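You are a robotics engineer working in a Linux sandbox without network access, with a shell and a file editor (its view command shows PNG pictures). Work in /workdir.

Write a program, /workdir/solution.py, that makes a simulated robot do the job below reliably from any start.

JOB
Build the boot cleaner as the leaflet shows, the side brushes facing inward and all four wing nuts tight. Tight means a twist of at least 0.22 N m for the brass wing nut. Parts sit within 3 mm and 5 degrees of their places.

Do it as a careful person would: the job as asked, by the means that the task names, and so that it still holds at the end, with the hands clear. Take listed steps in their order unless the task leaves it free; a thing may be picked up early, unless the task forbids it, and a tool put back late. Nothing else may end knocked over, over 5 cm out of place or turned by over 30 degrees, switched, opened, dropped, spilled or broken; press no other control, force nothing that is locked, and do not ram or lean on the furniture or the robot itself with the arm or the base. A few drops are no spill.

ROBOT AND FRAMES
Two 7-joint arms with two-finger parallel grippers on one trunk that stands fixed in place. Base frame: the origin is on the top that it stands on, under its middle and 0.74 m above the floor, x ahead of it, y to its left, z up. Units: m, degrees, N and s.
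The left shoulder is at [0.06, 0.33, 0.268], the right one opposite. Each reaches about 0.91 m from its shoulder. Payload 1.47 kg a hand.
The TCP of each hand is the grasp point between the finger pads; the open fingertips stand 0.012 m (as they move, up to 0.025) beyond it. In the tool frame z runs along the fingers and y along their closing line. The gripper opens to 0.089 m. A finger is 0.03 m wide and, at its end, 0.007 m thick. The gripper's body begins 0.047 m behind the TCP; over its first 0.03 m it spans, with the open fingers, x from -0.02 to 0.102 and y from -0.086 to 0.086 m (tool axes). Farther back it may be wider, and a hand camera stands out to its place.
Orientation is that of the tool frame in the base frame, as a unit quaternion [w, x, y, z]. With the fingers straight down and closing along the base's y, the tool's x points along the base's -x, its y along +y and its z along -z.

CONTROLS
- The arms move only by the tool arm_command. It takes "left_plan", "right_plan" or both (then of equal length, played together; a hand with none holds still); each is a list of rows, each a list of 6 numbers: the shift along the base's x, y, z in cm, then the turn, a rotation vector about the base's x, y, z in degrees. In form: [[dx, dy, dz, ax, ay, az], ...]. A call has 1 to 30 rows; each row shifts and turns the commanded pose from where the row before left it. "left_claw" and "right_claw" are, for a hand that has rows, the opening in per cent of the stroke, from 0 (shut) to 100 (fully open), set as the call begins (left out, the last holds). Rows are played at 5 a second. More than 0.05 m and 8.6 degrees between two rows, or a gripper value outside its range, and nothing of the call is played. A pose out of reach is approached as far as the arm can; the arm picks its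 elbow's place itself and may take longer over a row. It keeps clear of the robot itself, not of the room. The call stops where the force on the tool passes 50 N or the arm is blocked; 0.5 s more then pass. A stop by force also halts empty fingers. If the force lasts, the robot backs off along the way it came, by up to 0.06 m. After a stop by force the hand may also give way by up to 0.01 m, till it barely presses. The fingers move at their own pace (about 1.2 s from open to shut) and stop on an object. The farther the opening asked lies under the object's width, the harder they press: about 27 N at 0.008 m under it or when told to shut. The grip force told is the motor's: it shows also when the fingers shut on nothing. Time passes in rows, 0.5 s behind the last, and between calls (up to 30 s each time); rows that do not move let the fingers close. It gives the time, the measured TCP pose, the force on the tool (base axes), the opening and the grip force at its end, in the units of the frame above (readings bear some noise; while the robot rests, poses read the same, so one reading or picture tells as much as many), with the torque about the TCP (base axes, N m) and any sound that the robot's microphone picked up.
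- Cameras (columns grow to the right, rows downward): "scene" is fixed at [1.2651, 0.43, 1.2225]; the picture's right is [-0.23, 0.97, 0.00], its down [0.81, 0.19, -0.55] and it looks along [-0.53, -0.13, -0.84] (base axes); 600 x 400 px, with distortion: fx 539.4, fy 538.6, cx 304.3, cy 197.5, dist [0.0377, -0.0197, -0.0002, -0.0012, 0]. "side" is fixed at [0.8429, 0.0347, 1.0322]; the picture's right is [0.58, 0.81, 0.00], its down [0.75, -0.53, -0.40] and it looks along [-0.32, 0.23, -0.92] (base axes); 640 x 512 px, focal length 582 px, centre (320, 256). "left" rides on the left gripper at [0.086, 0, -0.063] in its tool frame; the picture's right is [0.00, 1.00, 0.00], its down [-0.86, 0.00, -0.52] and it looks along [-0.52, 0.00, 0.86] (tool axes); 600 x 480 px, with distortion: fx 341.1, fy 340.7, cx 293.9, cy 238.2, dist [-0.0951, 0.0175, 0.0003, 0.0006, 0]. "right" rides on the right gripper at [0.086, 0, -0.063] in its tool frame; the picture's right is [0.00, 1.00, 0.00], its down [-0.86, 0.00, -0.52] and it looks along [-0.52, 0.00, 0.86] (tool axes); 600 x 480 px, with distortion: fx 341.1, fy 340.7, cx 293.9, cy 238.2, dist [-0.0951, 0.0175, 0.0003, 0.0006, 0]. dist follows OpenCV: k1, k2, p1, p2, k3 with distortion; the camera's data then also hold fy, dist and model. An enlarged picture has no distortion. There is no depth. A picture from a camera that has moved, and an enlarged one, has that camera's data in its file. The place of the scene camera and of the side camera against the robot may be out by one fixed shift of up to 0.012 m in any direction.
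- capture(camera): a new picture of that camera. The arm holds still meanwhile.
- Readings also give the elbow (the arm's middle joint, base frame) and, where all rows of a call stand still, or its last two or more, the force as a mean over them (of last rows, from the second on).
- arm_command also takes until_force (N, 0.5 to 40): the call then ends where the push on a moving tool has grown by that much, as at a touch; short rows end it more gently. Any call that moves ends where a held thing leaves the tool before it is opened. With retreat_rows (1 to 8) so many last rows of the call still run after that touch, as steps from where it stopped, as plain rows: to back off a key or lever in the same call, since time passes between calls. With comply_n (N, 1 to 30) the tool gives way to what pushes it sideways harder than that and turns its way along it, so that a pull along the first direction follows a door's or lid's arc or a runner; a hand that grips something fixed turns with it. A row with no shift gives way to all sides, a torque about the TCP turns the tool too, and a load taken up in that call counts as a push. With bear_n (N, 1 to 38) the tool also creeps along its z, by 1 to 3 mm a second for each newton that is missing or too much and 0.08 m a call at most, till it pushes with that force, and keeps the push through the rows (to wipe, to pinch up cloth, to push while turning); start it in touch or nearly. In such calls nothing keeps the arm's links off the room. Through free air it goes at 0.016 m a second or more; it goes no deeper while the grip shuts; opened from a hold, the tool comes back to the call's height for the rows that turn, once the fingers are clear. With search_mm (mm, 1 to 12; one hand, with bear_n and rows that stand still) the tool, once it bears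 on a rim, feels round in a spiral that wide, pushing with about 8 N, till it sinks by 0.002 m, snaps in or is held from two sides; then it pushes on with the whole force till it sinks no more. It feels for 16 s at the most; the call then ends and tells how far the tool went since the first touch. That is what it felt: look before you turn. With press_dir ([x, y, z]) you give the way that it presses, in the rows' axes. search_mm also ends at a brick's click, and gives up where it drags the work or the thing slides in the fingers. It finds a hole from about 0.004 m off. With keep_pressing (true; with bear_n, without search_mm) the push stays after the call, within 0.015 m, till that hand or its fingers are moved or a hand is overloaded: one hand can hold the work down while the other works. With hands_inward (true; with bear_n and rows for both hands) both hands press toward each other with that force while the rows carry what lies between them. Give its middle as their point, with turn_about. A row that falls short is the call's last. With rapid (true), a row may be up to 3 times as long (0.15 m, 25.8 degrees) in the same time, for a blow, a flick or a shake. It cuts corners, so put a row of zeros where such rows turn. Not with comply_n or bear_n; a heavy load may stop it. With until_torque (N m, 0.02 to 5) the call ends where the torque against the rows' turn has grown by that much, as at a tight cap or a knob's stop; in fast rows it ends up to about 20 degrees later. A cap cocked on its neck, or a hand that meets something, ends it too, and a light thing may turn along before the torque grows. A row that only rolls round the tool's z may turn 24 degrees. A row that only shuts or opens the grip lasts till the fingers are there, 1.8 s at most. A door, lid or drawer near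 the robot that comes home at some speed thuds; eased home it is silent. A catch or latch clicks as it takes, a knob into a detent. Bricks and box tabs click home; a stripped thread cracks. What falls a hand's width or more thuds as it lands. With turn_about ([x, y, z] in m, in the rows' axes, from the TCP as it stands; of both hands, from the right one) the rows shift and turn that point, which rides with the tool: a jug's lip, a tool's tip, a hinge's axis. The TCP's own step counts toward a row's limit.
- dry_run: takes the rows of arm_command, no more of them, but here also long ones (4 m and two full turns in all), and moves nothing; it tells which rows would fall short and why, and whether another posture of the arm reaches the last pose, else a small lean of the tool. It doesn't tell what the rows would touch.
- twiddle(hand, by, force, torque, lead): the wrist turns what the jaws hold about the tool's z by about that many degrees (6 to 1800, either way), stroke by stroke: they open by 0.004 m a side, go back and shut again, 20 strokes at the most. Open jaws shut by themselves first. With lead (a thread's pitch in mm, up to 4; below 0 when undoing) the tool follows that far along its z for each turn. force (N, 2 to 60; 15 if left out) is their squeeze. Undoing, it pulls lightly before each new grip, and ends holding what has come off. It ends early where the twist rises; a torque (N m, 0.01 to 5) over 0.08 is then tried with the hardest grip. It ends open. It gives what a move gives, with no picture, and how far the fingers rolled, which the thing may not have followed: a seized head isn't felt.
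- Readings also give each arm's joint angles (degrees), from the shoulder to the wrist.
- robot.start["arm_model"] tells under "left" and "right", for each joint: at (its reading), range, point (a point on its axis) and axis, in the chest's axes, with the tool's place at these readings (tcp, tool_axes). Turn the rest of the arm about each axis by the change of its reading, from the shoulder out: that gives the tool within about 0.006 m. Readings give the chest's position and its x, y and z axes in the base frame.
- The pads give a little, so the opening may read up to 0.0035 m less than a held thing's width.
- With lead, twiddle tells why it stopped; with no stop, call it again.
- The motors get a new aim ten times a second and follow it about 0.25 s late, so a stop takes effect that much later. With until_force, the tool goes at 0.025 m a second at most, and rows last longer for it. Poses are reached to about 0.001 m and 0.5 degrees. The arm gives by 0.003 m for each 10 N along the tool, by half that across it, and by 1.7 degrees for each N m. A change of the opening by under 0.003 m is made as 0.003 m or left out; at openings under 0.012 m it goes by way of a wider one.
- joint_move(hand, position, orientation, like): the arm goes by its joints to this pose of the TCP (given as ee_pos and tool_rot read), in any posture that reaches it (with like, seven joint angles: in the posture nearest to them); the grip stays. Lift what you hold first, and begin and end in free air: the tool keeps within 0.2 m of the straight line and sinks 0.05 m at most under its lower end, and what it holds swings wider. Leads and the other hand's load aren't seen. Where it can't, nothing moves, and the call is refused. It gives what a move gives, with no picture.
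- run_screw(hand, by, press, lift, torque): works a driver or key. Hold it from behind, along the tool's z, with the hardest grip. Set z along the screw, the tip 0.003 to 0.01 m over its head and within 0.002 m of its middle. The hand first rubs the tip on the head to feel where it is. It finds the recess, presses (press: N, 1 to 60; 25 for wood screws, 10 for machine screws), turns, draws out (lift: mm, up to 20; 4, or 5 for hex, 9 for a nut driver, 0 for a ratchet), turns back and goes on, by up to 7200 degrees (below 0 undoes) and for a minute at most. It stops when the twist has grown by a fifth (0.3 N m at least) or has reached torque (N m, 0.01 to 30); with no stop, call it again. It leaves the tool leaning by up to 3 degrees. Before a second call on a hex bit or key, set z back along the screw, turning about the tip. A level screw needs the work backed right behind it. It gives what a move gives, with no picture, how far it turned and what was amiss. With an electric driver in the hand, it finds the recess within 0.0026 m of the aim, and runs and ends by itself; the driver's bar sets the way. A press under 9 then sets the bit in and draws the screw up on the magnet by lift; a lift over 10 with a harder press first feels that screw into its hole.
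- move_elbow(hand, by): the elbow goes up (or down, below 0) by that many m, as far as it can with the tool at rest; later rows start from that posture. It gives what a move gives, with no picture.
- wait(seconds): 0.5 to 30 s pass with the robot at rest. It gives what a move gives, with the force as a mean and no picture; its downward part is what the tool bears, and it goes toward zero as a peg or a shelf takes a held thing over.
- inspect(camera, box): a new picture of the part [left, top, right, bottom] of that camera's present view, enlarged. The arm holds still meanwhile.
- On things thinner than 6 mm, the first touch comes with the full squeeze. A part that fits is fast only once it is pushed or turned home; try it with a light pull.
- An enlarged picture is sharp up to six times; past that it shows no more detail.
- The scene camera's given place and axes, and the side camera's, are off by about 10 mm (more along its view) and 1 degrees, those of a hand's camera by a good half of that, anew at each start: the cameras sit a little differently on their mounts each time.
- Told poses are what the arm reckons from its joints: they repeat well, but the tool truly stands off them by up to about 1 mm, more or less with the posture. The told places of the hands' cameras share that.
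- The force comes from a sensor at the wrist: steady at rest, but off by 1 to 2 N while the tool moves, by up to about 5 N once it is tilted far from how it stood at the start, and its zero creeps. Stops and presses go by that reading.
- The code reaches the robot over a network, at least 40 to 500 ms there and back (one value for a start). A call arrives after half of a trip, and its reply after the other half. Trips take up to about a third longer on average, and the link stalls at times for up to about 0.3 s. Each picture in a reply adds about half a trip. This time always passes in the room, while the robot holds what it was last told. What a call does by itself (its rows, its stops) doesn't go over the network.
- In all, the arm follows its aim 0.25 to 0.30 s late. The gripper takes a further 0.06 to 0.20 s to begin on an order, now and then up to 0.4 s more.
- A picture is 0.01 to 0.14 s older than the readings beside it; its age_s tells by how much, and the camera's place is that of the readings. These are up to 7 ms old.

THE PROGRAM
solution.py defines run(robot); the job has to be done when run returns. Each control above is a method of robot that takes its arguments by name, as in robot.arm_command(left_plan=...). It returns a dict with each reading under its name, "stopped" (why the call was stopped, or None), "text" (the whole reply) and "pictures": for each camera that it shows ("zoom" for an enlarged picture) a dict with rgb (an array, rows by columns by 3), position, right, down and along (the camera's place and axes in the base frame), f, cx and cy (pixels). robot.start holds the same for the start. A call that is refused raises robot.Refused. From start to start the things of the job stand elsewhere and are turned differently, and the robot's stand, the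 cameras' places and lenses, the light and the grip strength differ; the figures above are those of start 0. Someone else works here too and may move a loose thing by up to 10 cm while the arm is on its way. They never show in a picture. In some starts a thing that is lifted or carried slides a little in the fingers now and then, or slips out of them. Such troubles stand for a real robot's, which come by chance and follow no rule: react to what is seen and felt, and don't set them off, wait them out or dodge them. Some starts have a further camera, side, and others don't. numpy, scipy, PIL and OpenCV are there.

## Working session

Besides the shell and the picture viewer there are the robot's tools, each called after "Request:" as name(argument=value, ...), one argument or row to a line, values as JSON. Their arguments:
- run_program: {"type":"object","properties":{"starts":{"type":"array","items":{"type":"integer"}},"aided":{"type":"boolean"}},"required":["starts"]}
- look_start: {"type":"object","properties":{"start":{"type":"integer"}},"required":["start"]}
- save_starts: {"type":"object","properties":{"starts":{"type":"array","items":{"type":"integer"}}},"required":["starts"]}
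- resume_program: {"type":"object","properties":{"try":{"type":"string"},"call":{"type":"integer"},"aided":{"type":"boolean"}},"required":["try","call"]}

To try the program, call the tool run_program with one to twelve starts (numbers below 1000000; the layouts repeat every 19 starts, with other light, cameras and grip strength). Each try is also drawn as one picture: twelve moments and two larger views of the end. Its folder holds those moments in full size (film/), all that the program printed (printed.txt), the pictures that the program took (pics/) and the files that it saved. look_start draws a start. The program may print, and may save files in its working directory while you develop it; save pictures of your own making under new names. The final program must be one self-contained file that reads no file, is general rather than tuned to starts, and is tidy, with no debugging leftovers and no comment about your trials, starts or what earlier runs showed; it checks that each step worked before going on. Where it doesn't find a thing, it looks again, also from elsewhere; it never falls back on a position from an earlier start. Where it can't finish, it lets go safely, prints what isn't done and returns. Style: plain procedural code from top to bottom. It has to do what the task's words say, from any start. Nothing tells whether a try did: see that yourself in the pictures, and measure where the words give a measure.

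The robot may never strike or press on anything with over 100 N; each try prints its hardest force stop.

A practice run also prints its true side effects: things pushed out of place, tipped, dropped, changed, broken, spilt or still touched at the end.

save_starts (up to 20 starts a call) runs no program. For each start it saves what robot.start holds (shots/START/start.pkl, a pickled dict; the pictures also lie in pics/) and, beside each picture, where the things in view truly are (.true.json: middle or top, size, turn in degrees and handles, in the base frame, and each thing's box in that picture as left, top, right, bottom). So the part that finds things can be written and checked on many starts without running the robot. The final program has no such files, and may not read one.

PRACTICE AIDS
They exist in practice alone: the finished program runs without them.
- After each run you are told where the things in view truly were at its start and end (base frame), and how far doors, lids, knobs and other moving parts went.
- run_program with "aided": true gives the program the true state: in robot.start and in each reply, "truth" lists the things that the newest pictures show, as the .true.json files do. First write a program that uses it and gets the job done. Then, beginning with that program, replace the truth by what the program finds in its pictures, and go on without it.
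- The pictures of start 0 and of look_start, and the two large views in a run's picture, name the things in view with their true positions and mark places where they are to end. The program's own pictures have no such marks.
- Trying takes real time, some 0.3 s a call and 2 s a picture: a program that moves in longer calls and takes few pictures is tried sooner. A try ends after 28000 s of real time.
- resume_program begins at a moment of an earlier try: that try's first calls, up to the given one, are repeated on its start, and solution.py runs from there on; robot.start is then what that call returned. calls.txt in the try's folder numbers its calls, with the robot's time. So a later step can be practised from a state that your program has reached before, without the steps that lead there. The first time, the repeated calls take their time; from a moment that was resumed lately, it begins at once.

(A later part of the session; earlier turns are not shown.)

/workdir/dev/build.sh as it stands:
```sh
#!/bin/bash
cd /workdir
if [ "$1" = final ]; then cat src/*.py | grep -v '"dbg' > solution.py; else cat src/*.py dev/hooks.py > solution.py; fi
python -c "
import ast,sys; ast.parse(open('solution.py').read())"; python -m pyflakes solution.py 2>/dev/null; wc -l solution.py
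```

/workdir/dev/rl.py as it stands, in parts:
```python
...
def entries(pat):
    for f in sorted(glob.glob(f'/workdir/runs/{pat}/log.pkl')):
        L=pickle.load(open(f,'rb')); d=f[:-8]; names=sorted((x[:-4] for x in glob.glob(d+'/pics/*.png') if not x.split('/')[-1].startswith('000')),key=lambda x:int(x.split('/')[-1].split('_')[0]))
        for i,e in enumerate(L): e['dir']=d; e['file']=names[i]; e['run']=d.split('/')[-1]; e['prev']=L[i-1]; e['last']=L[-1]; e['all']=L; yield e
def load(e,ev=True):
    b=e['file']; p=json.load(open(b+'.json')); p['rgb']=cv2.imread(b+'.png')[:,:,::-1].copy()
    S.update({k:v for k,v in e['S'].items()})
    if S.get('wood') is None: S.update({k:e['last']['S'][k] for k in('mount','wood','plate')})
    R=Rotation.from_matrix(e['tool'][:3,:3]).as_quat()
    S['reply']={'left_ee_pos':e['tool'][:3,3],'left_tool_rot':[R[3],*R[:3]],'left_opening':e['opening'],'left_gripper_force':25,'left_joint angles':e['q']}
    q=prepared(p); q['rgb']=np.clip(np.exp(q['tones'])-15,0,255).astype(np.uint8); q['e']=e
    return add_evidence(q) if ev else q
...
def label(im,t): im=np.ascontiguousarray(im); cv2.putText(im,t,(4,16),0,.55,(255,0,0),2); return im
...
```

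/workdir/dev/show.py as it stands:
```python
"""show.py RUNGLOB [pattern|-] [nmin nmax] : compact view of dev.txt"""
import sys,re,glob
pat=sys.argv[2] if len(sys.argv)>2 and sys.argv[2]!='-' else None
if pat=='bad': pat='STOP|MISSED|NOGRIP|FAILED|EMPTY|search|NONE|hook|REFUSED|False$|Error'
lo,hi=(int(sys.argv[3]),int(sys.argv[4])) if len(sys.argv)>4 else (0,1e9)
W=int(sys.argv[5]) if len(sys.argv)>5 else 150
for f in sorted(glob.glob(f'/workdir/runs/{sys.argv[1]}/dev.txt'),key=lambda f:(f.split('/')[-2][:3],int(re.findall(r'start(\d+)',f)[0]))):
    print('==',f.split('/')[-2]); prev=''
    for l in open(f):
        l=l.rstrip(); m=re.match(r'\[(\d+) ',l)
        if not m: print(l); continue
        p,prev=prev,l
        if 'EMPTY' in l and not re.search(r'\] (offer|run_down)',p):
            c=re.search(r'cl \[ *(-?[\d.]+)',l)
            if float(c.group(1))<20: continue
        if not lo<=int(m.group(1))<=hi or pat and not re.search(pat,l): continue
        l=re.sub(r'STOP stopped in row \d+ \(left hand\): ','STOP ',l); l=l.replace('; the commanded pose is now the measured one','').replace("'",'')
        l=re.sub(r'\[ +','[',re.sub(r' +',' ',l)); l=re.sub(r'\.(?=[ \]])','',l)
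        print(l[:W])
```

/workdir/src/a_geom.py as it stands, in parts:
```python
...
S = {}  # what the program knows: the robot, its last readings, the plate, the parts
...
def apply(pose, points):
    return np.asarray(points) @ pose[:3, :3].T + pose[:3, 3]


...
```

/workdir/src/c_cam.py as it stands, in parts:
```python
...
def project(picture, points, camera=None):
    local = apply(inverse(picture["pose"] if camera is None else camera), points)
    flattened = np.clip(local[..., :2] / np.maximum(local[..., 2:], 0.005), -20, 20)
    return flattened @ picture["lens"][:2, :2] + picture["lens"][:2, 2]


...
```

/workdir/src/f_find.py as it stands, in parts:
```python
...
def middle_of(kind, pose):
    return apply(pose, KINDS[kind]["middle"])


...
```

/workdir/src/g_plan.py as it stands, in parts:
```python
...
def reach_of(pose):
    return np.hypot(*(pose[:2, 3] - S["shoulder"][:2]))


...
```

```bash
cd /workdir && for d in runs/027_*; do echo $d $(tail -2 $d/printed.txt | tr '\n' ' '); done; python dev/show.py '027_*' 'turn yaw|tighten (True|False)' | awk '/==/{print} /tighten (True|False)/{print last2, "|", $0} {last2=last1; last1=last0; last0=$0}' | cut -c1-120 | head -70
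```

```text
runs/027_start134 The boot cleaner is built and its wing nuts are tight. calls 1321 time 2217.7 cpu 178
runs/027_start135 The boot cleaner is built and its wing nuts are tight. calls 1008 time 1627.3 cpu 125
runs/027_start136 The boot cleaner is built and its wing nuts are tight. calls 972 time 1639.5 cpu 119
runs/027_start138 The boot cleaner is built and its wing nuts are tight. calls 930 time 1517.3 cpu 111
runs/027_start140 The boot cleaner is built and its wing nuts are tight. calls 928 time 1467.1 cpu 123
runs/027_start141 The boot cleaner is built and its wing nuts are tight. calls 966 time 1532.6 cpu 123
runs/027_start142 The boot cleaner is built and its wing nuts are tight. calls 969 time 1553.7 cpu 112
runs/027_start143 The boot cleaner is built and its wing nuts are tight. calls 1088 time 2029.8 cpu 245
runs/027_start145 The boot cleaner is built and its wing nuts are tight. calls 987 time 1829.7 cpu 112
runs/027_start146 The boot cleaner is built and its wing nuts are tight. calls 848 time 1373.3 cpu 91
runs/027_start148 The boot cleaner is built and its wing nuts are tight. calls 944 time 1555.5 cpu 121
runs/027_start150 The boot cleaner is built and its wing nuts are tight. calls 934 time 1600.7 cpu 106
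== 027_start134
[1281 2156] turn yaw -37.3 M -0.1 o 0.0168 G 20.7 time_s: 2156.0 left_ee_pos: [0.4109, 0.2982, 0.1442] left_tool_rot: [0
[1294 2175] turn yaw -22.3 M 0.37 o 0.0168 G 24.0 | [1298 2180] tighten True
[1305 2194] turn yaw -51.1 M 0.35 o 0.0168 G 23.9 | [1309 2198] tighten True
[1316 2211] turn yaw -31.9 M -0.07 o 0.0168 G 23.7 time_s: 2210.9 left_ee_pos: [0.6487, 0.3945, 0.1448] left_tool_rot: [
== 027_start135
== 027_start135 | [967 1571] tighten True
[976 1585] turn yaw -18.1 M -0.06 o 0.0168 G 27.5 time_s: 1584.7 left_ee_pos: [0.5779, 0.4667, 0.1444] left_tool_rot: [-
[990 1603] turn yaw -48.5 M -0.12 o 0.0168 G 27.7 time_s: 1603.4 left_ee_pos: [0.4819, 0.2288, 0.1443] left_tool_rot: [0
[1003 1622] turn yaw -28.4 M -0.08 o 0.0168 G 27.0 time_s: 1621.9 left_ee_pos: [0.6479, 0.3962, 0.1445] left_tool_rot: [
== 027_start136
[934 1582] turn yaw -42.8 M 0.32 o 0.0167 G 24.2 | [938 1586] tighten True
[945 1598] turn yaw -19.1 M -0.16 o 0.0167 G 26.7 time_s: 1597.9 left_ee_pos: [0.5769, 0.4667, 0.144] left_tool_rot: [0.
[949 1603] tighten True | [961 1622] tighten True
[961 1622] tighten True | [971 1638] tighten True
== 027_start138
[886 1458] turn yaw -38.8 M -0.02 o 0.0168 G 24.0 time_s: 1457.7 left_ee_pos: [0.4111, 0.2988, 0.1454] left_tool_rot: [-
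[899 1476] turn yaw -32.6 M -0.12 o 0.0168 G 24.5 time_s: 1476.5 left_ee_pos: [0.5783, 0.4655, 0.1451] left_tool_rot: [0
[913 1495] turn yaw -51.0 M 0.38 o 0.0168 G 25.2 | [917 1499] tighten True
[917 1499] tighten True | [929 1516] tighten True
== 027_start140
[883 1408] turn yaw -37.7 M -0.09 o 0.0168 G 24.5 time_s: 1407.8 left_ee_pos: [0.4112, 0.299, 0.145] left_tool_rot: [0.0
[896 1425] turn yaw -18.1 M -0.15 o 0.0168 G 26.0 time_s: 1424.6 left_ee_pos: [0.578, 0.4657, 0.1455] left_tool_rot: [-0
[910 1442] turn yaw -48.2 M -0.12 o 0.0168 G 26.5 time_s: 1442.2 left_ee_pos: [0.4819, 0.2283, 0.1452] left_tool_rot: [0
[923 1461] turn yaw -43.7 M -0.09 o 0.0168 G 26.4 time_s: 1461.0 left_ee_pos: [0.6488, 0.3948, 0.1449] left_tool_rot: [0
== 027_start141
[925 1479] turn yaw -57.2 M 0.31 o 0.0167 G 27.3 | [929 1483] tighten True
[937 1495] turn yaw -21.7 M -0.12 o 0.0167 G 26.4 time_s: 1495.2 left_ee_pos: [0.5779, 0.4656, 0.1441] left_tool_rot: [0
[948 1511] turn yaw -47.4 M -0.12 o 0.0167 G 27.1 time_s: 1511.1 left_ee_pos: [0.4818, 0.228, 0.1452] left_tool_rot: [-0
[961 1528] turn yaw -28.2 M -0.05 o 0.0167 G 27.3 time_s: 1527.5 left_ee_pos: [0.649, 0.3946, 0.1454] left_tool_rot: [0.
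== 027_start142
[928 1497] turn yaw -52.8 M -0.06 o 0.0168 G 23.4 time_s: 1497.2 left_ee_pos: [0.4134, 0.2977, 0.1449] left_tool_rot: [-
[941 1515] turn yaw -17.4 M -0.12 o 0.0168 G 25.5 time_s: 1515.2 left_ee_pos: [0.58, 0.4648, 0.1451] left_tool_rot: [-0.
[953 1532] turn yaw -48.7 M 0.32 o 0.0168 G 25.4 | [957 1536] tighten True
[964 1548] turn yaw -28.9 M -0.16 o 0.0168 G 24.8 time_s: 1547.7 left_ee_pos: [0.6511, 0.3939, 0.1453] left_tool_rot: [0
== 027_start143
[1051 1971] turn yaw -43.2 M 0.37 o 0.0166 G 24.2 | [1055 1976] tighten True
[1061 1987] turn yaw -19.5 M -0.14 o 0.0166 G 26.5 time_s: 1987.1 left_ee_pos: [0.5782, 0.4664, 0.1438] left_tool_rot: [
[1074 2007] turn yaw -64.1 M -0.07 o 0.0166 G 27.0 time_s: 2006.7 left_ee_pos: [0.4822, 0.2286, 0.144] left_tool_rot: [-
[1078 2011] tighten True | [1087 2028] tighten True
== 027_start145
[948 1765] turn yaw -37.7 M -0.08 o 0.0166 G 22.6 time_s: 1765.3 left_ee_pos: [0.4114, 0.2987, 0.1452] left_tool_rot: [0
[960 1786] turn yaw -32.4 M -0.09 o 0.0166 G 26.7 time_s: 1786.0 left_ee_pos: [0.578, 0.4659, 0.1459] left_tool_rot: [0.
[972 1806] turn yaw -44.4 M -0.06 o 0.0166 G 26.5 time_s: 1805.7 left_ee_pos: [0.4822, 0.2278, 0.1454] left_tool_rot: [0
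[976 1811] tighten True | [986 1828] tighten True
== 027_start146
[812 1321] turn yaw -41.3 M 0.02 o 0.0168 G 26.1 time_s: 1320.8 left_ee_pos: [0.4107, 0.2988, 0.1448] left_tool_rot: [0.
[822 1336] turn yaw -18.4 M -0.03 o 0.0168 G 26.8 time_s: 1335.7 left_ee_pos: [0.5778, 0.4654, 0.1444] left_tool_rot: [0
[833 1351] turn yaw -9.3 M -0.15 o 0.0168 G 27.3 time_s: 1351.4 left_ee_pos: [0.4816, 0.2279, 0.1445] left_tool_rot: [-0
[843 1368] turn yaw 60.1 M -0.15 o 0.0168 G 27.0 time_s: 1368.1 left_ee_pos: [0.6483, 0.3946, 0.1443] left_tool_rot: [0.
== 027_start148
[905 1501] turn yaw -16.7 M -0.09 o 0.0168 G 22.7 time_s: 1500.9 left_ee_pos: [0.5795, 0.4645, 0.1441] left_tool_rot: [-
[918 1519] turn yaw -38.5 M -0.06 o 0.0168 G 25.8 time_s: 1518.9 left_ee_pos: [0.412, 0.2976, 0.1446] left_tool_rot: [0.
[929 1534] turn yaw -48.6 M -0.13 o 0.0168 G 27.0 time_s: 1534.2 left_ee_pos: [0.4823, 0.2274, 0.1444] left_tool_rot: [0
[939 1550] turn yaw -28.2 M -0.06 o 0.0168 G 27.1 time_s: 1550.1 left_ee_pos: [0.6496, 0.3941, 0.1449] left_tool_rot: [-
== 027_start150
[891 1538] turn yaw -31.2 M -0.08 o 0.0169 G 26.1 time_s: 1538.1 left_ee_pos: [0.3761, 0.334, 0.1445] left_tool_rot: [0.
[902 1554] turn yaw -17.5 M -0.02 o 0.0169 G 27.5 time_s: 1553.8 left_ee_pos: [0.5429, 0.501, 0.1451] left_tool_rot: [0.
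[916 1575] turn yaw -47.3 M 0.27 o 0.0169 G 27.2 | [920 1580] tighten True
[929 1595] turn yaw -22.7 M -0.13 o 0.0169 G 27.0 time_s: 1595.0 left_ee_pos: [0.6136, 0.4301, 0.1446] left_tool_rot: [0
```

```bash
cd /workdir && python dev/show.py '027_start134' - 1165 1195 170; echo; python dev/show.py '027_start134' - 1270 1321 110; cat runs/027_start134/printed.txt; ls runs/027_start134
```

```text
== 027_start134
[1168 1932] located wing nut [-340.4 -120.4 0.3] sc [198.1 198 ] cl [86.5 50.5 82.4 63.2]
[1174 1945] take ok wing nut [-340 -120 0] lean 123 -> pitch 0 roll 0 yaw -6 w 40.4 proper True at [-14.9 0 12 ] F 24.1
[1174 1945] offer FAILED
[1180 1956] STOP the force on the tool passed its limit at 50 N (the readings are from after the [sink, put_down, fit] [-337.5 -114.7 21.4] F [1.2, -0.1, 1.4] M -0.05
[1181 1958] STOP the force on the tool passed its limit at 50 N (the readings are from after the [sink, put_down, fit] [-337 -114.7 21.6] F [0.6, 0.4, 0.8] M -0.03
[1181 1958] sink 3 left 1.4 at [-337 -114.7 21.6]
[1182 1959] STOP the force on the tool passed its limit at 50 N (the readings are from after the [glide, put_down, fit] [-337.1 -114.2 21.5] F [0.3, 0.6, 2.2] M -0.01
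[1183 1960] STOP the force on the tool passed its limit at 50 N (the readings are from after the [grip, put_down, fit] [-337.1 -114.2 21.1] F [0.4, 0.4, 0.9] M -0.02
[1184 1962] put_down wing nut [-340 -119 4] lean 88 tilt 35
[1194 1973] located wing nut [-340.6 -119 1.1] sc [194.8 197.5] cl [86.4 49.2 89 58 ]

== 027_start134
[1273 2143] check_seat full wing nut (-118, -50, 99, 0) cl [31.4 32 ] d 0.30
[1273 2143] check_seat full wing nut (118, -50, 99, 0) cl [42 37.4] d 0.32
[1273 2143] carry_out wing nut True cpu98
[1279 2151] sink 5 left 0.2 at [-118.5 50.4 128.2]
[1281 2156] torque [tighten, tighten_all] [-118.2 50.1 128 ] F [0.7, 1.2, 0.9] M -0.1
[1281 2156] turn yaw -37.3 M -0.1 o 0.0168 G 20.7 time_s: 2156.0 left_ee_pos: [0.4109, 0.2982, 0.1442] left_to
[1282 2157] turn yaw -42.1 M 0.36 o 0.0168 G 21.2
[1283 2158] turn yaw -48.0 M 0.46 o 0.0172 G 20.9
[1285 2160] tighten True
[1291 2169] sink 5 left -0.4 at [117.7 50 127.6]
[1293 2174] torque [tighten, tighten_all] [117.7 49.8 127.9] F [0.4, 1.5, 0.9] M -0.12
[1293 2174] turn yaw -17.4 M -0.12 o 0.0168 G 23.8 time_s: 2174.0 left_ee_pos: [0.5777, 0.465, 0.1441] left_to
[1294 2175] turn yaw -22.3 M 0.37 o 0.0168 G 24.0
[1295 2176] turn yaw -28.1 M 0.38 o 0.0168 G 23.3
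[1296 2177] turn yaw -34.1 M 0.59 o 0.0172 G 23.9
[1298 2180] tighten True
[1302 2187] sink 5 left -0.7 at [-119.2 -50.4 127.3]
[1304 2193] torque [tighten, tighten_all] [-118.2 -49.9 128 ] F [1.2, 2.5, 0.9] M -0.13
[1304 2193] turn yaw -46.1 M -0.13 o 0.0168 G 24.1 time_s: 2192.8 left_ee_pos: [0.4817, 0.2276, 0.1442] left_t
[1305 2194] turn yaw -51.1 M 0.35 o 0.0168 G 23.9
[1306 2195] turn yaw -56.9 M 0.41 o 0.0168 G 24.2
[1307 2196] turn yaw -62.9 M 0.49 o 0.0172 G 24.1
[1309 2198] tighten True
[1314 2206] sink 5 left 0.5 at [118.1 -50.2 128.5]
[1316 2211] torque [tighten, tighten_all] [117.9 -50.2 128.6] F [0.5, 0.9, 0.9] M -0.07
[1316 2211] turn yaw -31.9 M -0.07 o 0.0168 G 23.7 time_s: 2210.9 left_ee_pos: [0.6487, 0.3945, 0.1448] left_t
[1317 2212] turn yaw -36.8 M 0.44 o 0.0168 G 23.6
[1318 2213] turn yaw -42.5 M 0.53 o 0.0172 G 24.2
[1320 2216] tighten True
The boot cleaner is built and its wing nuts are tight.
calls 1321 time 2217.7 cpu 178
calls.txt
dev.txt
film
film.png
log.pkl
pics
printed.txt
solution.py
```

```bash
cd /workdir && python dev/show.py '027_start134' 'take|put_down|search|check_seat|NOGRIP|carry_out' 560 1200 170; python dev/show.py '027_start143' 'take|put_down|search|check_seat|NOGRIP|carry_out|located' 690 1000 170
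```

```text
== 027_start134
[581 933] check_seat full wing nut (-118, -50, 99, 0) cl [53.1 47.6] d 0.69
[603 965] take ok wing nut [11 -204 -9] lean 94 -> pitch -15 roll 0 yaw -27 w 16.4 proper False at [10.5 10.6 24.3] F 19.3
[610 978] touch [sink, put_down, fit] [-197.3 -118.6 27.4] F [0.5, 0.7, 0.9] M 0.06
[611 979] touch [sink, put_down, fit] [-197.3 -118.6 27.4] F [0.6, 0.8, 1.1] M 0.07
[614 984] put_down wing nut [-200 -120 0] lean 94 tilt 15
[631 1010] take ok wing nut [-198 -125 1] lean 95 -> pitch 0 roll 0 yaw 31 w 39.2 proper False at [-10.1 0.4 15.6] F 22.4
[638 1022] touch [sink, put_down, fit] [-200.3 -119.5 17.6] F [1.1, 0.5, 0.5] M 0.03
[639 1024] touch [sink, put_down, fit] [-200.3 -119.5 17.6] F [0.9, 0.5, 0.8] M 0.03
[642 1028] put_down wing nut [-200 -120 1] lean 95 tilt 0
[660 1054] take ok wing nut [-200 -120 1] lean 95 -> pitch 0 roll -0 yaw 1 w 39.2 proper False at [-11.3 0.2 16.2] F 22.7
[670 1070] put_down wing nut [-200 -120 1] lean 94 tilt 0
[697 1106] take MISSED wing nut [-200 -120 1] lean 96 -> pitch 0 roll 0 yaw 0 w 37.1 proper False at [-10.6 0.7 15.9] F 0.2
[703 1111] search wing nut near [-200 -120 1] -> wing nut [-195 -122 1] lean 90 missing False
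[720 1136] take ok wing nut [-195 -122 1] lean 91 -> pitch 0 roll 0 yaw -6 w 39.2 proper False at [-14.7 -0.1 16.1] F 21.0
[727 1147] touch [sink, put_down, fit] [-199.1 -124.1 17.7] F [1.1, 0.7, 1.0] M 0.04
[728 1148] touch [sink, put_down, fit] [-199.1 -124.1 17.7] F [1.1, 0.8, 1.0] M 0.03
[731 1153] put_down wing nut [-200 -120 1] lean 91 tilt 0
[749 1178] take ok wing nut [-200 -120 1] lean 92 -> pitch -0 roll 0 yaw -5 w 39.2 proper False at [-20.6 -0.1 16 ] F 22.5
[756 1189] touch [sink, put_down, fit] [-198 -130 17.5] F [0.8, 0.4, 0.7] M 0.03
[760 1194] put_down wing nut [-200 -120 1] lean 92 tilt 0
[778 1220] take ok wing nut [-200 -120 1] lean 93 -> pitch -0 roll 0 yaw -5 w 39.2 proper False at [-21.4 -0.2 15.9] F 22.4
[788 1236] put_down wing nut [-200 -121 1] lean 93 tilt 0
[806 1262] take ok wing nut [-200 -121 1] lean 93 -> pitch 0 roll -0 yaw -4 w 39.2 proper False at [-21 -0.2 15.9] F 20.5
[813 1274] touch [sink, put_down, fit] [-197.6 -130.3 17.9] F [0.8, 0.4, 1.0] M 0.04
[814 1275] touch [sink, put_down, fit] [-197.6 -130.3 17.9] F [0.8, 0.4, 0.7] M 0.03
[817 1279] put_down wing nut [-200 -120 1] lean 93 tilt 0
[835 1305] take ok wing nut [-200 -122 2] lean 93 -> pitch 0 roll -0 yaw -5 w 39.2 proper False at [-17.5 -0.1 15.6] F 20.4
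[842 1316] touch [sink, put_down, fit] [-198.4 -126.2 17.8] F [1.0, 0.0, 1.0] M 0.02
[843 1317] touch [sink, put_down, fit] [-198.3 -126.2 17.8] F [0.9, 0.2, 1.2] M 0.03
[846 1322] put_down wing nut [-200 -120 2] lean 93 tilt 0
[863 1348] take ok wing nut [-200 -120 1] lean 93 -> pitch -0 roll -0 yaw -5 w 39.2 proper False at [-20.5 -0.2 16.1] F 20.4
[869 1358] touch [sink, put_down, fit] [-198 -129.2 17.8] F [0.7, 0.5, 0.8] M 0.03
[873 1364] put_down wing nut [-200 -120 1] lean 92 tilt 0
[889 1389] take ok wing nut [-200 -119 1] lean 91 -> pitch 1 roll -1 yaw -5 w 26.0 proper False at [-24.6 -0 23.8] F 22.5
[895 1399] touch [sink, put_down, fit] [-197.2 -134.1 29.1] F [0.8, 0.7, 1.1] M 0.03
[896 1400] touch [sink, put_down, fit] [-197.3 -133.8 29.1] F [0.4, 0.8, 1.2] M 0.03
[899 1405] put_down wing nut [-200 -121 5] lean 91 tilt 1
[904 1410] approach NOGRIP wing nut [-200 -121 5] lean 91 -> None
[919 1435] take ok wing nut [-42 -203 -8] lean 91 -> pitch -15 roll -0 yaw -49 w 11.2 proper False at [3 -10.6 27.9] F 18.5
[925 1448] touch [sink, put_down, fit] [-295.6 -119.7 28.3] F [0.7, 0.8, 1.2] M 0.0
[926 1449] touch [sink, put_down, fit] [-295.7 -119.6 28.3] F [0.5, 0.8, 1.3] M -0.01
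[929 1454] put_down wing nut [-300 -120 0] lean 90 tilt 15
[944 1481] STOP the held thing left the tool [glide, take, fill_seats] [-297.1 -124.5 58.4] F [0.8, 0.7, 0.9] M 0.02
[946 1483] take MISSED wing nut [-297 -124 2] lean 93 -> pitch 1 roll -0 yaw 5 w 26.4 proper False at [-14.9 -0.2 22.7] F 0.2
[961 1505] take ok wing nut [-148 -162 1] lean 90 -> pitch 0 roll 0 yaw 37 w 40.4 proper True at [-18.4 -0 15.9] F 24.7
[967 1517] touch [sink, put_down, fit] [-171.3 -137.4 18.6] F [0.6, 0.8, 0.9] M 0.02
[968 1519] touch [sink, put_down, fit] [-171.5 -137.1 18.6] F [0.2, 0.9, 1.4] M 0.01
[971 1523] put_down wing nut [-160 -140 5] lean 22 tilt 68
[987 1548] take ok wing nut [-162 -140 3] lean 0 -> pitch -0 roll 0 yaw 56 w 40.0 proper True at [3.7 -0 32.6] F 24.7
[1028 1658] check_seat full wing nut (-118, 50, 99, 0) cl [41.1 45.2] d 0.67
[1042 1681] take ok wing nut [-223 -82 0] lean 123 -> pitch 0 roll 0 yaw 11 w 40.4 proper True at [22.1 0 11.9] F 24.5
[1052 1701] put_down wing nut [-220 -100 2] lean 88 tilt 35
[1067 1724] take ok wing nut [-221 -99 1] lean 90 -> pitch -0 roll -0 yaw -30 w 40.4 proper True at [-17.7 -0 16.6] F 24.0
[1074 1739] touch [sink, put_down, fit] [-228.5 -108.8 18.4] F [0.0, 1.3, 1.3] M 0.12
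[1075 1741] touch [sink, put_down, fit] [-228.5 -108.8 18.4] F [0.0, 1.2, 1.3] M 0.12
[1078 1745] put_down wing nut [-219 -100 6] lean 22 tilt 68
[1095 1769] take ok wing nut [-222 -101 3] lean 0 -> pitch 0 roll 0 yaw -60 w 40.0 proper True at [0.1 -0 33 ] F 23.8
[1136 1882] check_seat full wing nut (118, -50, 99, 0) cl [42.3 51.8] d 0.72
[1151 1908] take ok wing nut [-328 -127 0] lean 123 -> pitch 0 roll 0 yaw -22 w 40.4 proper True at [-15.4 -0 10.9] F 24.4
[1160 1922] put_down wing nut [-340 -120 0] lean 123 tilt 0
[1174 1945] take ok wing nut [-340 -120 0] lean 123 -> pitch 0 roll 0 yaw -6 w 40.4 proper True at [-14.9 0 12 ] F 24.1
[1180 1956] STOP the force on the tool passed its limit at 50 N (the readings are from after the [sink, put_down, fit] [-337.5 -114.7 21.4] F [1.2, -0.1, 1.4] M -0.05
[1181 1958] STOP the force on the tool passed its limit at 50 N (the readings are from after the [sink, put_down, fit] [-337 -114.7 21.6] F [0.6, 0.4, 0.8] M -0.03
[1182 1959] STOP the force on the tool passed its limit at 50 N (the readings are from after the [glide, put_down, fit] [-337.1 -114.2 21.5] F [0.3, 0.6, 2.2] M -0.01
[1183 1960] STOP the force on the tool passed its limit at 50 N (the readings are from after the [grip, put_down, fit] [-337.1 -114.2 21.1] F [0.4, 0.4, 0.9] M -0.02
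[1184 1962] put_down wing nut [-340 -119 4] lean 88 tilt 35
[1200 1984] take ok wing nut [-341 -119 1] lean 90 -> pitch 0 roll 0 yaw -30 w 40.4 proper True at [-18.2 0 16.7] F 24.8
== 027_start143
[701 1239] check_seat full wing nut (-118, 50, 99, 0) cl [25.5 53.6] d 0.83
[710 1254] located wing nut [303.2 -137.4 0.9] sc [193.7 184.9] cl [84.3 47.8 87.8 59.8]
[717 1267] take MISSED wing nut [303 -137 1] lean 90 -> pitch 38 roll 0 yaw 23 w 39.6 proper True at [9.6 0 34.8] F 0.1
[721 1271] search wing nut near [303 -138 1] -> wing nut [306 -135 1] lean 90 missing False
[729 1282] located wing nut [305.8 -134.9 0.9] sc [190.8 195.8] cl [86.3 44.4 87 59.8]
[736 1295] take MISSED wing nut [306 -135 1] lean 90 -> pitch 30 roll 0 yaw 11 w 37.1 proper True at [15.4 0 33.7] F 0.1
[792 1411] search wing nut near [306 -135 1] -> None missing True cpu50
[800 1427] located wing nut [-149.9 -150.5 3.3] sc [163.1 161.1] cl [71.3 31.1 79.7 56.5]
[806 1437] take ok wing nut [-150 -150 3] lean 0 -> pitch -0 roll -0 yaw -37 w 40.0 proper True at [-0.5 0 32.6] F 22.0
[846 1551] check_seat full wing nut (118, -50, 99, 0) cl [42.5 48.6] d 0.64
[859 1577] search wing nut near [117 -50 165] -> wing nut [310 -132 1] lean 90 missing False cpu9
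[867 1589] located wing nut [309.4 -131.8 0.9] sc [200.3 205.8] cl [87.7 47.3 88.9 64.6]
[874 1603] take MISSED wing nut [309 -132 1] lean 90 -> pitch 30 roll 0 yaw -2 w 37.1 proper True at [15.4 0 33.7] F 0.0
[878 1607] search wing nut near [310 -132 1] -> wing nut [314 -130 1] lean 90 missing False
[886 1620] located wing nut [314.1 -129.6 0.9] sc [202.1 201.5] cl [87 47.9 89.1 66.1]
[893 1635] take MISSED wing nut [314 -130 1] lean 90 -> pitch 30 roll 0 yaw -13 w 37.1 proper True at [15.4 0 33.7] F 0.1
[950 1752] search wing nut near [314 -130 1] -> None missing True cpu51
[955 1763] search wing nut near [314 -130 1] -> wing nut [319 -129 1] lean 90 missing False
[965 1778] located wing nut [319.4 -129.6 0.9] sc [204.3 205.3] cl [85.8 50.1 89.8 66.3]
[971 1794] take ok wing nut [319 -130 1] lean 90 -> pitch 45 roll -0 yaw -31 w 40.3 proper True at [4.4 -0 34.4] F 21.7
[978 1811] touch [sink, put_down, fit] [232.5 73.5 24.9] F [-0.9, 0.2, -0.2] M 0.04
[979 1812] touch [sink, put_down, fit] [232.5 73.3 24.8] F [-0.7, 0.1, -0.7] M 0.05
[982 1817] put_down wing nut [220 61 4] lean 11 tilt 34
[992 1830] located wing nut [221.1 61.9 3.3] sc [154.2 158 ] cl [68.2 27 81.5 52.4]
[998 1839] take ok wing nut [221 62 3] lean 0 -> pitch -0 roll -0 yaw 74 w 40.0 proper True at [0.3 0 33 ] F 21.4
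```

```bash
cd /workdir && for r in 020 027; do for d in runs/${r}_*; do echo $d nuts: $(grep -c 'take ok wing nut' $d/dev.txt) improper: $(grep 'take .* wing nut' $d/dev.txt | grep -c 'proper False') missed: $(grep -c 'take MISSED wing nut' $d/dev.txt); done; done; grep -h 'take .* wing nut' runs/02[0-7]_*/dev.txt | grep 'proper False' | sed 's/  */ /g' | cut -c1-150 | grep -v ' -12[0-9]\. ' | head -40
```

```text
runs/020_start115 nuts: 10 improper: 3 missed: 0
runs/020_start116 nuts: 0 improper: 0 missed: 0
runs/020_start117 nuts: 0 improper: 0 missed: 0
runs/020_start119 nuts: 0 improper: 0 missed: 0
runs/020_start120 nuts: 9 improper: 0 missed: 0
runs/020_start121 nuts: 0 improper: 0 missed: 0
runs/020_start122 nuts: 0 improper: 0 missed: 0
runs/020_start123 nuts: 9 improper: 1 missed: 1
runs/020_start125 nuts: 10 improper: 0 missed: 0
runs/020_start126 nuts: 0 improper: 0 missed: 0
runs/020_start129 nuts: 0 improper: 0 missed: 0
runs/020_start131 nuts: 0 improper: 0 missed: 0
runs/027_start134 nuts: 22 improper: 13 missed: 2
runs/027_start135 nuts: 9 improper: 0 missed: 1
runs/027_start136 nuts: 10 improper: 2 missed: 0
runs/027_start138 nuts: 9 improper: 3 missed: 0
runs/027_start140 nuts: 7 improper: 0 missed: 0
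runs/027_start141 nuts: 10 improper: 1 missed: 1
runs/027_start142 nuts: 9 improper: 1 missed: 1
runs/027_start143 nuts: 7 improper: 0 missed: 5
runs/027_start145 nuts: 9 improper: 1 missed: 1
runs/027_start146 nuts: 7 improper: 0 missed: 0
runs/027_start148 nuts: 8 improper: 1 missed: 1
runs/027_start150 nuts: 10 improper: 3 missed: 0
[549 827] take ok wing nut [ 12. -204. -9.] lean 92 -> pitch -15 roll -0 yaw -28 w 11.2 proper False at [ 8. 10.6 27. ] F 20.7 
[660 1034] take ok wing nut [ -42. -204. -8.] lean 85 -> pitch -15 roll -0 yaw -49 w 11.2 proper False at [ 3.1 -10.6 28.4] F 21.1 
[685 1102] take ok wing nut [ 196. -153. 1.] lean 94 -> pitch 15 roll -0 yaw 10 w 16.6 proper False at [-2.7 10.6 22.5] F 27.9 
[603 965] take ok wing nut [ 11. -204. -9.] lean 94 -> pitch -15 roll 0 yaw -27 w 16.4 proper False at [10.5 10.6 24.3] F 19.3 
[889 1389] take ok wing nut [-200. -119. 1.] lean 91 -> pitch 1 roll -1 yaw -5 w 26.0 proper False at [-24.6 -0. 23.8] F 22.5 
[919 1435] take ok wing nut [ -42. -203. -8.] lean 91 -> pitch -15 roll -0 yaw -49 w 11.2 proper False at [ 3. -10.6 27.9] F 18.5 
[717 1150] take ok wing nut [ 233. -174. 1.] lean 90 -> pitch 30 roll 0 yaw 19 w 16.3 proper False at [-0.2 10.6 26.1] F 27.7 
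[826 1371] take ok wing nut [ 284. -160. 1.] lean 90 -> pitch 38 roll -0 yaw -23 w 15.3 proper False at [-1.8 10.6 27.9] F 27.8 
[661 1024] take ok wing nut [ -45. -209. -8.] lean 89 -> pitch 0 roll 0 yaw -22 w 19.1 proper False at [ -7.3 -10.6 17.8] F 15.7 
[685 1066] take ok wing nut [-163. -147. 1.] lean 89 -> pitch 0 roll 0 yaw 27 w 16.4 proper False at [-12.4 0. 22.5] F 23.5 
[720 1121] take ok wing nut [-226. -89. 1.] lean 91 -> pitch 0 roll 0 yaw 32 w 17.2 proper False at [ 8.3 0. 22.6] F 23.9 
[709 1080] take ok wing nut [ 228. -207. -10.] lean 123 -> pitch 38 roll -0 yaw -47 w 20.0 proper False at [-17.8 4.5 13.3] F 28.3 
[735 1128] take ok wing nut [ 195. -154. 1.] lean 90 -> pitch 15 roll 0 yaw 9 w 14.7 proper False at [-3.1 10.6 22.8] F 16.4 
[661 1127] take ok wing nut [ 32. -204. -8.] lean 89 -> pitch 0 roll 0 yaw -32 w 16.6 proper False at [-7.7 9.3 18.6] F 28.1 
[651 973] take MISSED wing nut [ -62. -198. -6.] lean 79 -> pitch -15 roll 0 yaw -30 w 39.8 proper False at [ 2.3 -3. 21.8] F 0.0 
[594 936] take ok wing nut [ 123. -212. -9.] lean 90 -> pitch -0 roll -0 yaw -40 w 20.9 proper False at [-9.5 -9.2 17.4] F 27.9 
[626 988] take ok wing nut [221. 1. 1.] lean 91 -> pitch 1 roll -1 yaw -28 w 17.3 proper False at [-11.8 -0.1 22.5] F 25.9 
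[652 1030] take ok wing nut [200. 4. 3.] lean 0 -> pitch 0 roll -0 yaw 33 w 16.9 proper False at [-0.4 0. 27.5] F 25.7 
```

```bash
cd /workdir && python - <<'E'
import pickle
L=pickle.load(open('runs/027_start134/log.pkl','rb'))
for i,p in enumerate(L):
    if 585<p['n']<700: print(i,p['n'],p['stack'][:3])
E
ls runs/027_start134/pics | sed -n '1,6p'; cat dev/rl.py; cat dev/resume.py; ls shots | head -50 | tr '\n' ' '
```

```text
70 589 ['capture', 'look', 'approach']
71 593 ['capture', 'look', 'approach']
72 619 ['capture', 'look', 'approach']
73 624 ['capture', 'look', 'approach']
74 648 ['capture', 'look', 'approach']
75 653 ['capture', 'look', 'approach']
76 676 ['capture', 'look', 'approach']
77 681 ['capture', 'look', 'approach']
78 686 ['capture', 'look', 'approach']
000_left.json
000_left.png
000_right.json
000_right.png
000_scene.json
000_scene.png
"""loader for hook logs"""
import pickle,glob,json,cv2,numpy as np,sys,time
from data import source,montage,overlay,evim
exec(source('abcdefghi')); g=globals(); np.set_printoptions(precision=1,suppress=True,linewidth=200)
_st=pickle.load(open('/workdir/shots/0/start.pkl','rb'))
S.update(doubts=[],misses=[],searches=-1,arm={k:np.array(v,float) for k,v in _st['arm_model']['left'].items()},chest=frame(_st['chest position'],np.array(_st['chest axes']).T),shoulder=np.array([.06,.33,.268]))
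def entries(pat):
    for f in sorted(glob.glob(f'/workdir/runs/{pat}/log.pkl')):
        L=pickle.load(open(f,'rb')); d=f[:-8]; names=sorted((x[:-4] for x in glob.glob(d+'/pics/*.png') if not x.split('/')[-1].startswith('000')),key=lambda x:int(x.split('/')[-1].split('_')[0]))
        for i,e in enumerate(L): e['dir']=d; e['file']=names[i]; e['run']=d.split('/')[-1]; e['prev']=L[i-1]; e['last']=L[-1]; e['all']=L; yield e
def load(e,ev=True):
    b=e['file']; p=json.load(open(b+'.json')); p['rgb']=cv2.imread(b+'.png')[:,:,::-1].copy()
    S.update({k:v for k,v in e['S'].items()})
    if S.get('wood') is None: S.update({k:e['last']['S'][k] for k in('mount','wood','plate')})
    R=Rotation.from_matrix(e['tool'][:3,:3]).as_quat()
    S['reply']={'left_ee_pos':e['tool'][:3,3],'left_tool_rot':[R[3],*R[:3]],'left_opening':e['opening'],'left_gripper_force':25,'left_joint angles':e['q']}
    q=prepared(p); q['rgb']=np.clip(np.exp(q['tones'])-15,0,255).astype(np.uint8); q['e']=e
    return add_evidence(q) if ev else q
def get(run,n): return [e for e in entries(run) if e['n']==n][0]
def label(im,t): im=np.ascontiguousarray(im); cv2.putText(im,t,(4,16),0,.55,(255,0,0),2); return im
def truths(e,kind): return [t for t in e['truth'] if {'spacer sleeve':'sleeve','brass wing nut':'wing nut'}.get(t['name'],t['name'])==kind]
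def uv(p): return apply(inverse(S['plate']),p)*1e3
"""resume.py RUNGLOB BODY : dev build whose run() restores S from the hook log that matches the resumed moment, then runs BODY"""
import sys,os,glob,pickle
os.system('/workdir/dev/build.sh >/dev/null')
T=[]
for f in glob.glob(f'/workdir/runs/{sys.argv[1]}/log.pkl'):
    times={int(l.split()[0]):float(l.split()[1]) for l in open(f[:-7]+'calls.txt') if l[0].isdigit()}
    L=pickle.load(open(f,'rb'))
    for e in L:
        s=dict(e['S'])
        if s.get('wood') is None: s.update({k:L[-1]['S'][k] for k in('mount','wood','plate')})
        T.append((times[e['n']],e['tool'][:3,3],s,e['n']))
st=pickle.load(open('/workdir/shots/0/start.pkl','rb'))
blob=pickle.dumps(([(t,p,s,n) for t,p,s,n in T if len(sys.argv)<4 or n in map(int,sys.argv[3].split(','))],st['arm_model']))
import base64,zlib
open('/workdir/solution.py','a').write(f'''
import base64,zlib
def _run(robot):
    T,am=_pk.loads(zlib.decompress(base64.b64decode({base64.b64encode(zlib.compress(blob))!r})))
    r=robot.start
    t,p,s,n=min(T,key=lambda x:abs(x[0]-r['time_s'])+1e3*np.linalg.norm(x[1]-r['left_ee_pos']))
    arm={{k:np.array(v,float) for k,v in am['left'].items()}}; chest=frame(r['chest position'],np.array(r['chest axes']).T)
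    S.update(s); S.update(robot=robot,reply=r,arm=arm,chest=chest,shoulder=apply(chest,arm['point'][0]),doubts=[],misses=[],searches=-1); _L['n']=n; map_heights()
    {sys.argv[2]}
''')
0 1 10 11 116 12 13 14 15 16 17 18 2 3 4 5 6 7 8 9 
```

```bash
cd /workdir/dev && cat data.py | head -50; python - <<'E'
from rl import *
ims=[]
for e in entries('027_start134'):
    if e['n'] in (593,624,653,686,713,742,771,799,828,856,882,937) or (e['stack'][2:3]==['approach'] and 590<e['n']<945 and e['tool'][2,3]<0.13):
        p=load(e,False)
        c=[q for q in e['S']['loose'] if q['kind']=='wing nut']
        q=min(c,key=lambda q:np.linalg.norm((q['pose']-e['tool'])[:2,3]))
        x,y=project(p,middle_of('wing nut',q['pose'])[None])[0].astype(int)
        im=np.pad(p['rgb'],((80,80),(80,80),(0,0)))[y:y+160,x:x+160]
        ims.append(label(cv2.resize(im,None,fx=1.6,fy=1.6),f"{e['n']} r{np.degrees(np.arcsin(q['pose'][2,1])):.0f}"))
ims=ims[:12]
while len(ims)%4: ims.append(ims[0]*0)
cv2.imwrite('../tmp/v.png',np.vstack([np.hstack(ims[i:i+4]) for i in range(0,len(ims),4)])[:,:,::-1])
E
```

```text
import pickle,glob,cv2,numpy as np
def logs(pat='01[45]_start*'):
    for f in sorted(glob.glob(f'/workdir/runs/{pat}/log.pkl')):
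        L=pickle.load(open(f,'rb'))
        for e in L:
            if 'png' in e: e['pic']['rgb']=cv2.imdecode(np.frombuffer(e.pop('png'),np.uint8),1)[:,:,::-1].copy()
        yield f.split('/')[-2],L
def montage(ims,n,out,size=(600,480)):
    ims=[cv2.resize(i,size,interpolation=cv2.INTER_AREA) for i in ims]
    while len(ims)%n: ims.append(0*ims[0])
    cv2.imwrite(out,np.vstack([np.hstack(ims[i:i+n]) for i in range(0,len(ims),n)])[:,:,::-1])
def source(parts='abcdef'):
    import glob
    return ''.join(open(f).read() for f in sorted(glob.glob('/workdir/src/*.py')) if f.split('/')[-1][0] in parts)
def mkpic(g,e):
    R=g['Rotation'].from_matrix(e['tool'][:3,:3]).as_quat()
    g['S']['reply']={'left_ee_pos':e['tool'][:3,3],'left_tool_rot':[R[3],*R[:3]],'left_opening':e['opening']}
    p=g['prepared'](e['pic']); p['rgb']=np.clip(np.exp(p['tones'])-15,0,255).astype(np.uint8); p['tag']=e['tag']; p['truth']=e.get('truth'); return p
def overlay(g,p,items,im=None,col=(255,0,0),others=()):
    im=p['rgb'].copy() if im is None else im
    for kind,pose in items:
        E=g['visible_edges'](p,kind,pose,others)
        for q in g['project'](p,g['apply'](pose,E[:,:3])): cv2.circle(im,(int(q[0]*16),int(q[1]*16)),8,col,-1,cv2.LINE_AA,4)
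    return im
def truth_pose(g,t):
    flat,frame,spin=g['flat'],g['frame'],g['spin']; n=t['name']; c=np.array(t['centre']); y=t['yaw']
    if n=='sole brush': return n,flat(c,y-90)@frame((0,0,-0.021))
    if n=='side brush': return n,flat(c,y-90)@frame((0,-0.014,-0.02))
    if n=='top rail': return n,flat(c,y-90)@frame((0,0,-0.0045))
    if n=='spacer sleeve': return 'sleeve',flat(c,0)@frame((0,0,0),spin([0,t['tilt'],0]))@frame((0,0,-0.025))
    if t['tilt']<45: return 'wing nut',flat(c,y-90)@frame((0,0,-0.0106))
    return 'wing nut',flat(c,y-90)@frame((0,0,0),spin([0,90,0]))@frame((0,0,-0.0106))
def evim(p):
    e=p['colours']; im=np.zeros(e.shape[:2]+(3,))
    for c,col in enumerate([(120,90,40),(200,80,0),(60,60,255),(0,255,0),(255,255,0),(255,255,255)]):
        im+=np.clip(e[...,c:c+1],0,1)*col
    im[p['clear']==0]=(70,0,70); return np.clip(im,0,255).astype(np.uint8)
```

View /workdir/tmp/v.png

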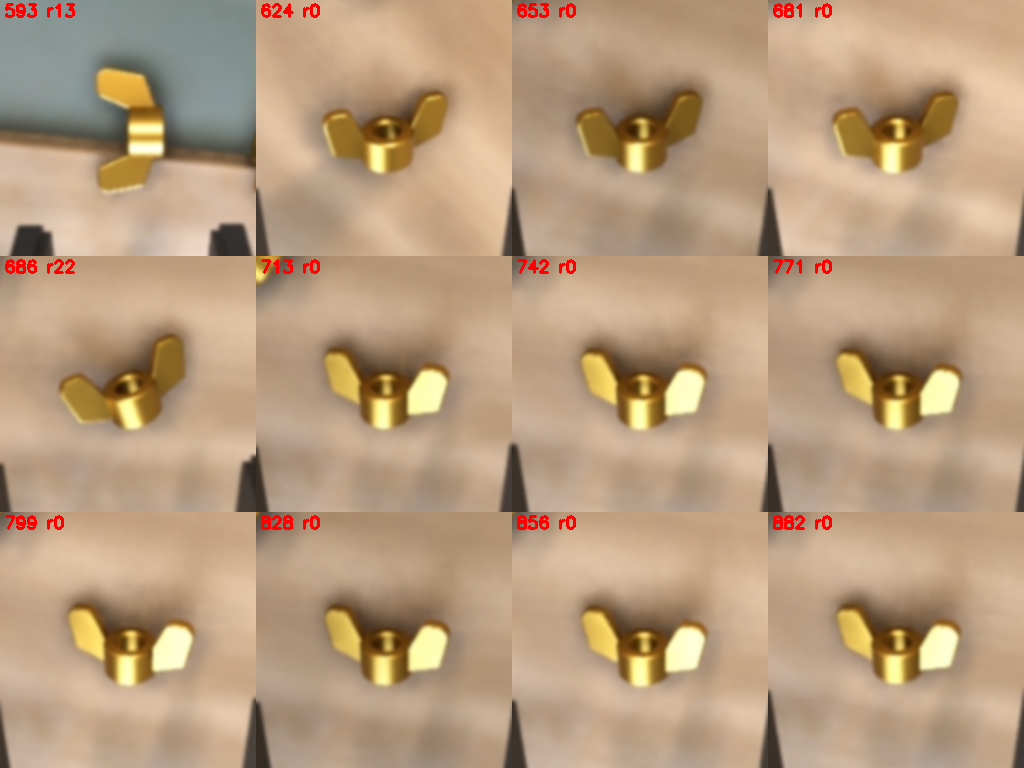

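```bash
cd /workdir && python dev/show.py '027_start143' - 708 740 170; sed -n '712,720p;731,738p' runs/027_start143/calls.txt | cut -c1-220; cd dev; python - <<'E'
from rl import *
ims=[]
for e in entries('027_start143'):
    if e['n'] in (710,729,867,886,965):
        p=load(e,False)
        q=apply(S['plate'],np.array([0.31,-0.132,0]))
        x,y=project(p,q[None])[0].astype(int)
        im=np.pad(p['rgb'],((120,120),(120,120),(0,0)))[y:y+240,x:x+240]
        ims.append(label(im,f"{e['n']}")); print(e['q'], reach_of(e['tool']))
cv2.imwrite('../tmp/v.png',np.hstack(ims)[:,:,::-1])
E
```

```text
== 027_start143
[710 1254] located wing nut [303.2 -137.4 0.9] sc [193.7 184.9] cl [84.3 47.8 87.8 59.8]
[714 1262] lower True short [-0.3 -0.8 0.1] q [1.6, 58.5, -14.2, 75.3, -24.5, 14.6, 52.2]
[717 1267] take MISSED wing nut [303 -137 1] lean 90 -> pitch 38 roll 0 yaw 23 w 39.6 proper True at [9.6 0 34.8] F 0.1
[721 1271] search wing nut near [303 -138 1] -> wing nut [306 -135 1] lean 90 missing False
[729 1282] located wing nut [305.8 -134.9 0.9] sc [190.8 195.8] cl [86.3 44.4 87 59.8]
[733 1291] lower True short [0.1 -0 0.2] q [-10.5, 58.3, 1.6, 71.4, -18.7, 21.8, 26.8]
[736 1295] take MISSED wing nut [306 -135 1] lean 90 -> pitch 30 roll 0 yaw 11 w 37.1 proper True at [15.4 0 33.7] F 0.1
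712 1259.2 s arm_command
713 1260.9 s arm_command
714 1262.5 s arm_command
715 1264.0 s arm_command
716 1265.7 s arm_command
717 1267.0 s arm_command
718 1269.0 s arm_command
719 1270.0 s arm_command
720 1271.0 s arm_command
731 1288.8 s arm_command
732 1289.8 s arm_command
733 1291.3 s arm_command
734 1292.8 s arm_command
735 1294.2 s arm_command
736 1295.4 s arm_command
737 1297.0 s arm_command
738 1298.2 s arm_command
[0.6, 52.4, -12.0, 76.8, -24.4, 19.0, 49.5] 0.7762812183738571
[-10.8, 52.4, 2.5, 72.7, -18.4, 26.3, 26.8] 0.775040708608264
[-11.4, 52.0, 1.3, 74.4, 0.1, 23.4, -2.1] 0.7744492236421959
[-18.5, 53.7, 9.6, 71.4, 0.4, 26.4, -16.1] 0.7780802657823934
[-24.7, 55.5, 16.1, 72.8, 40.5, 21.0, -73.5] 0.7873509065213554
```

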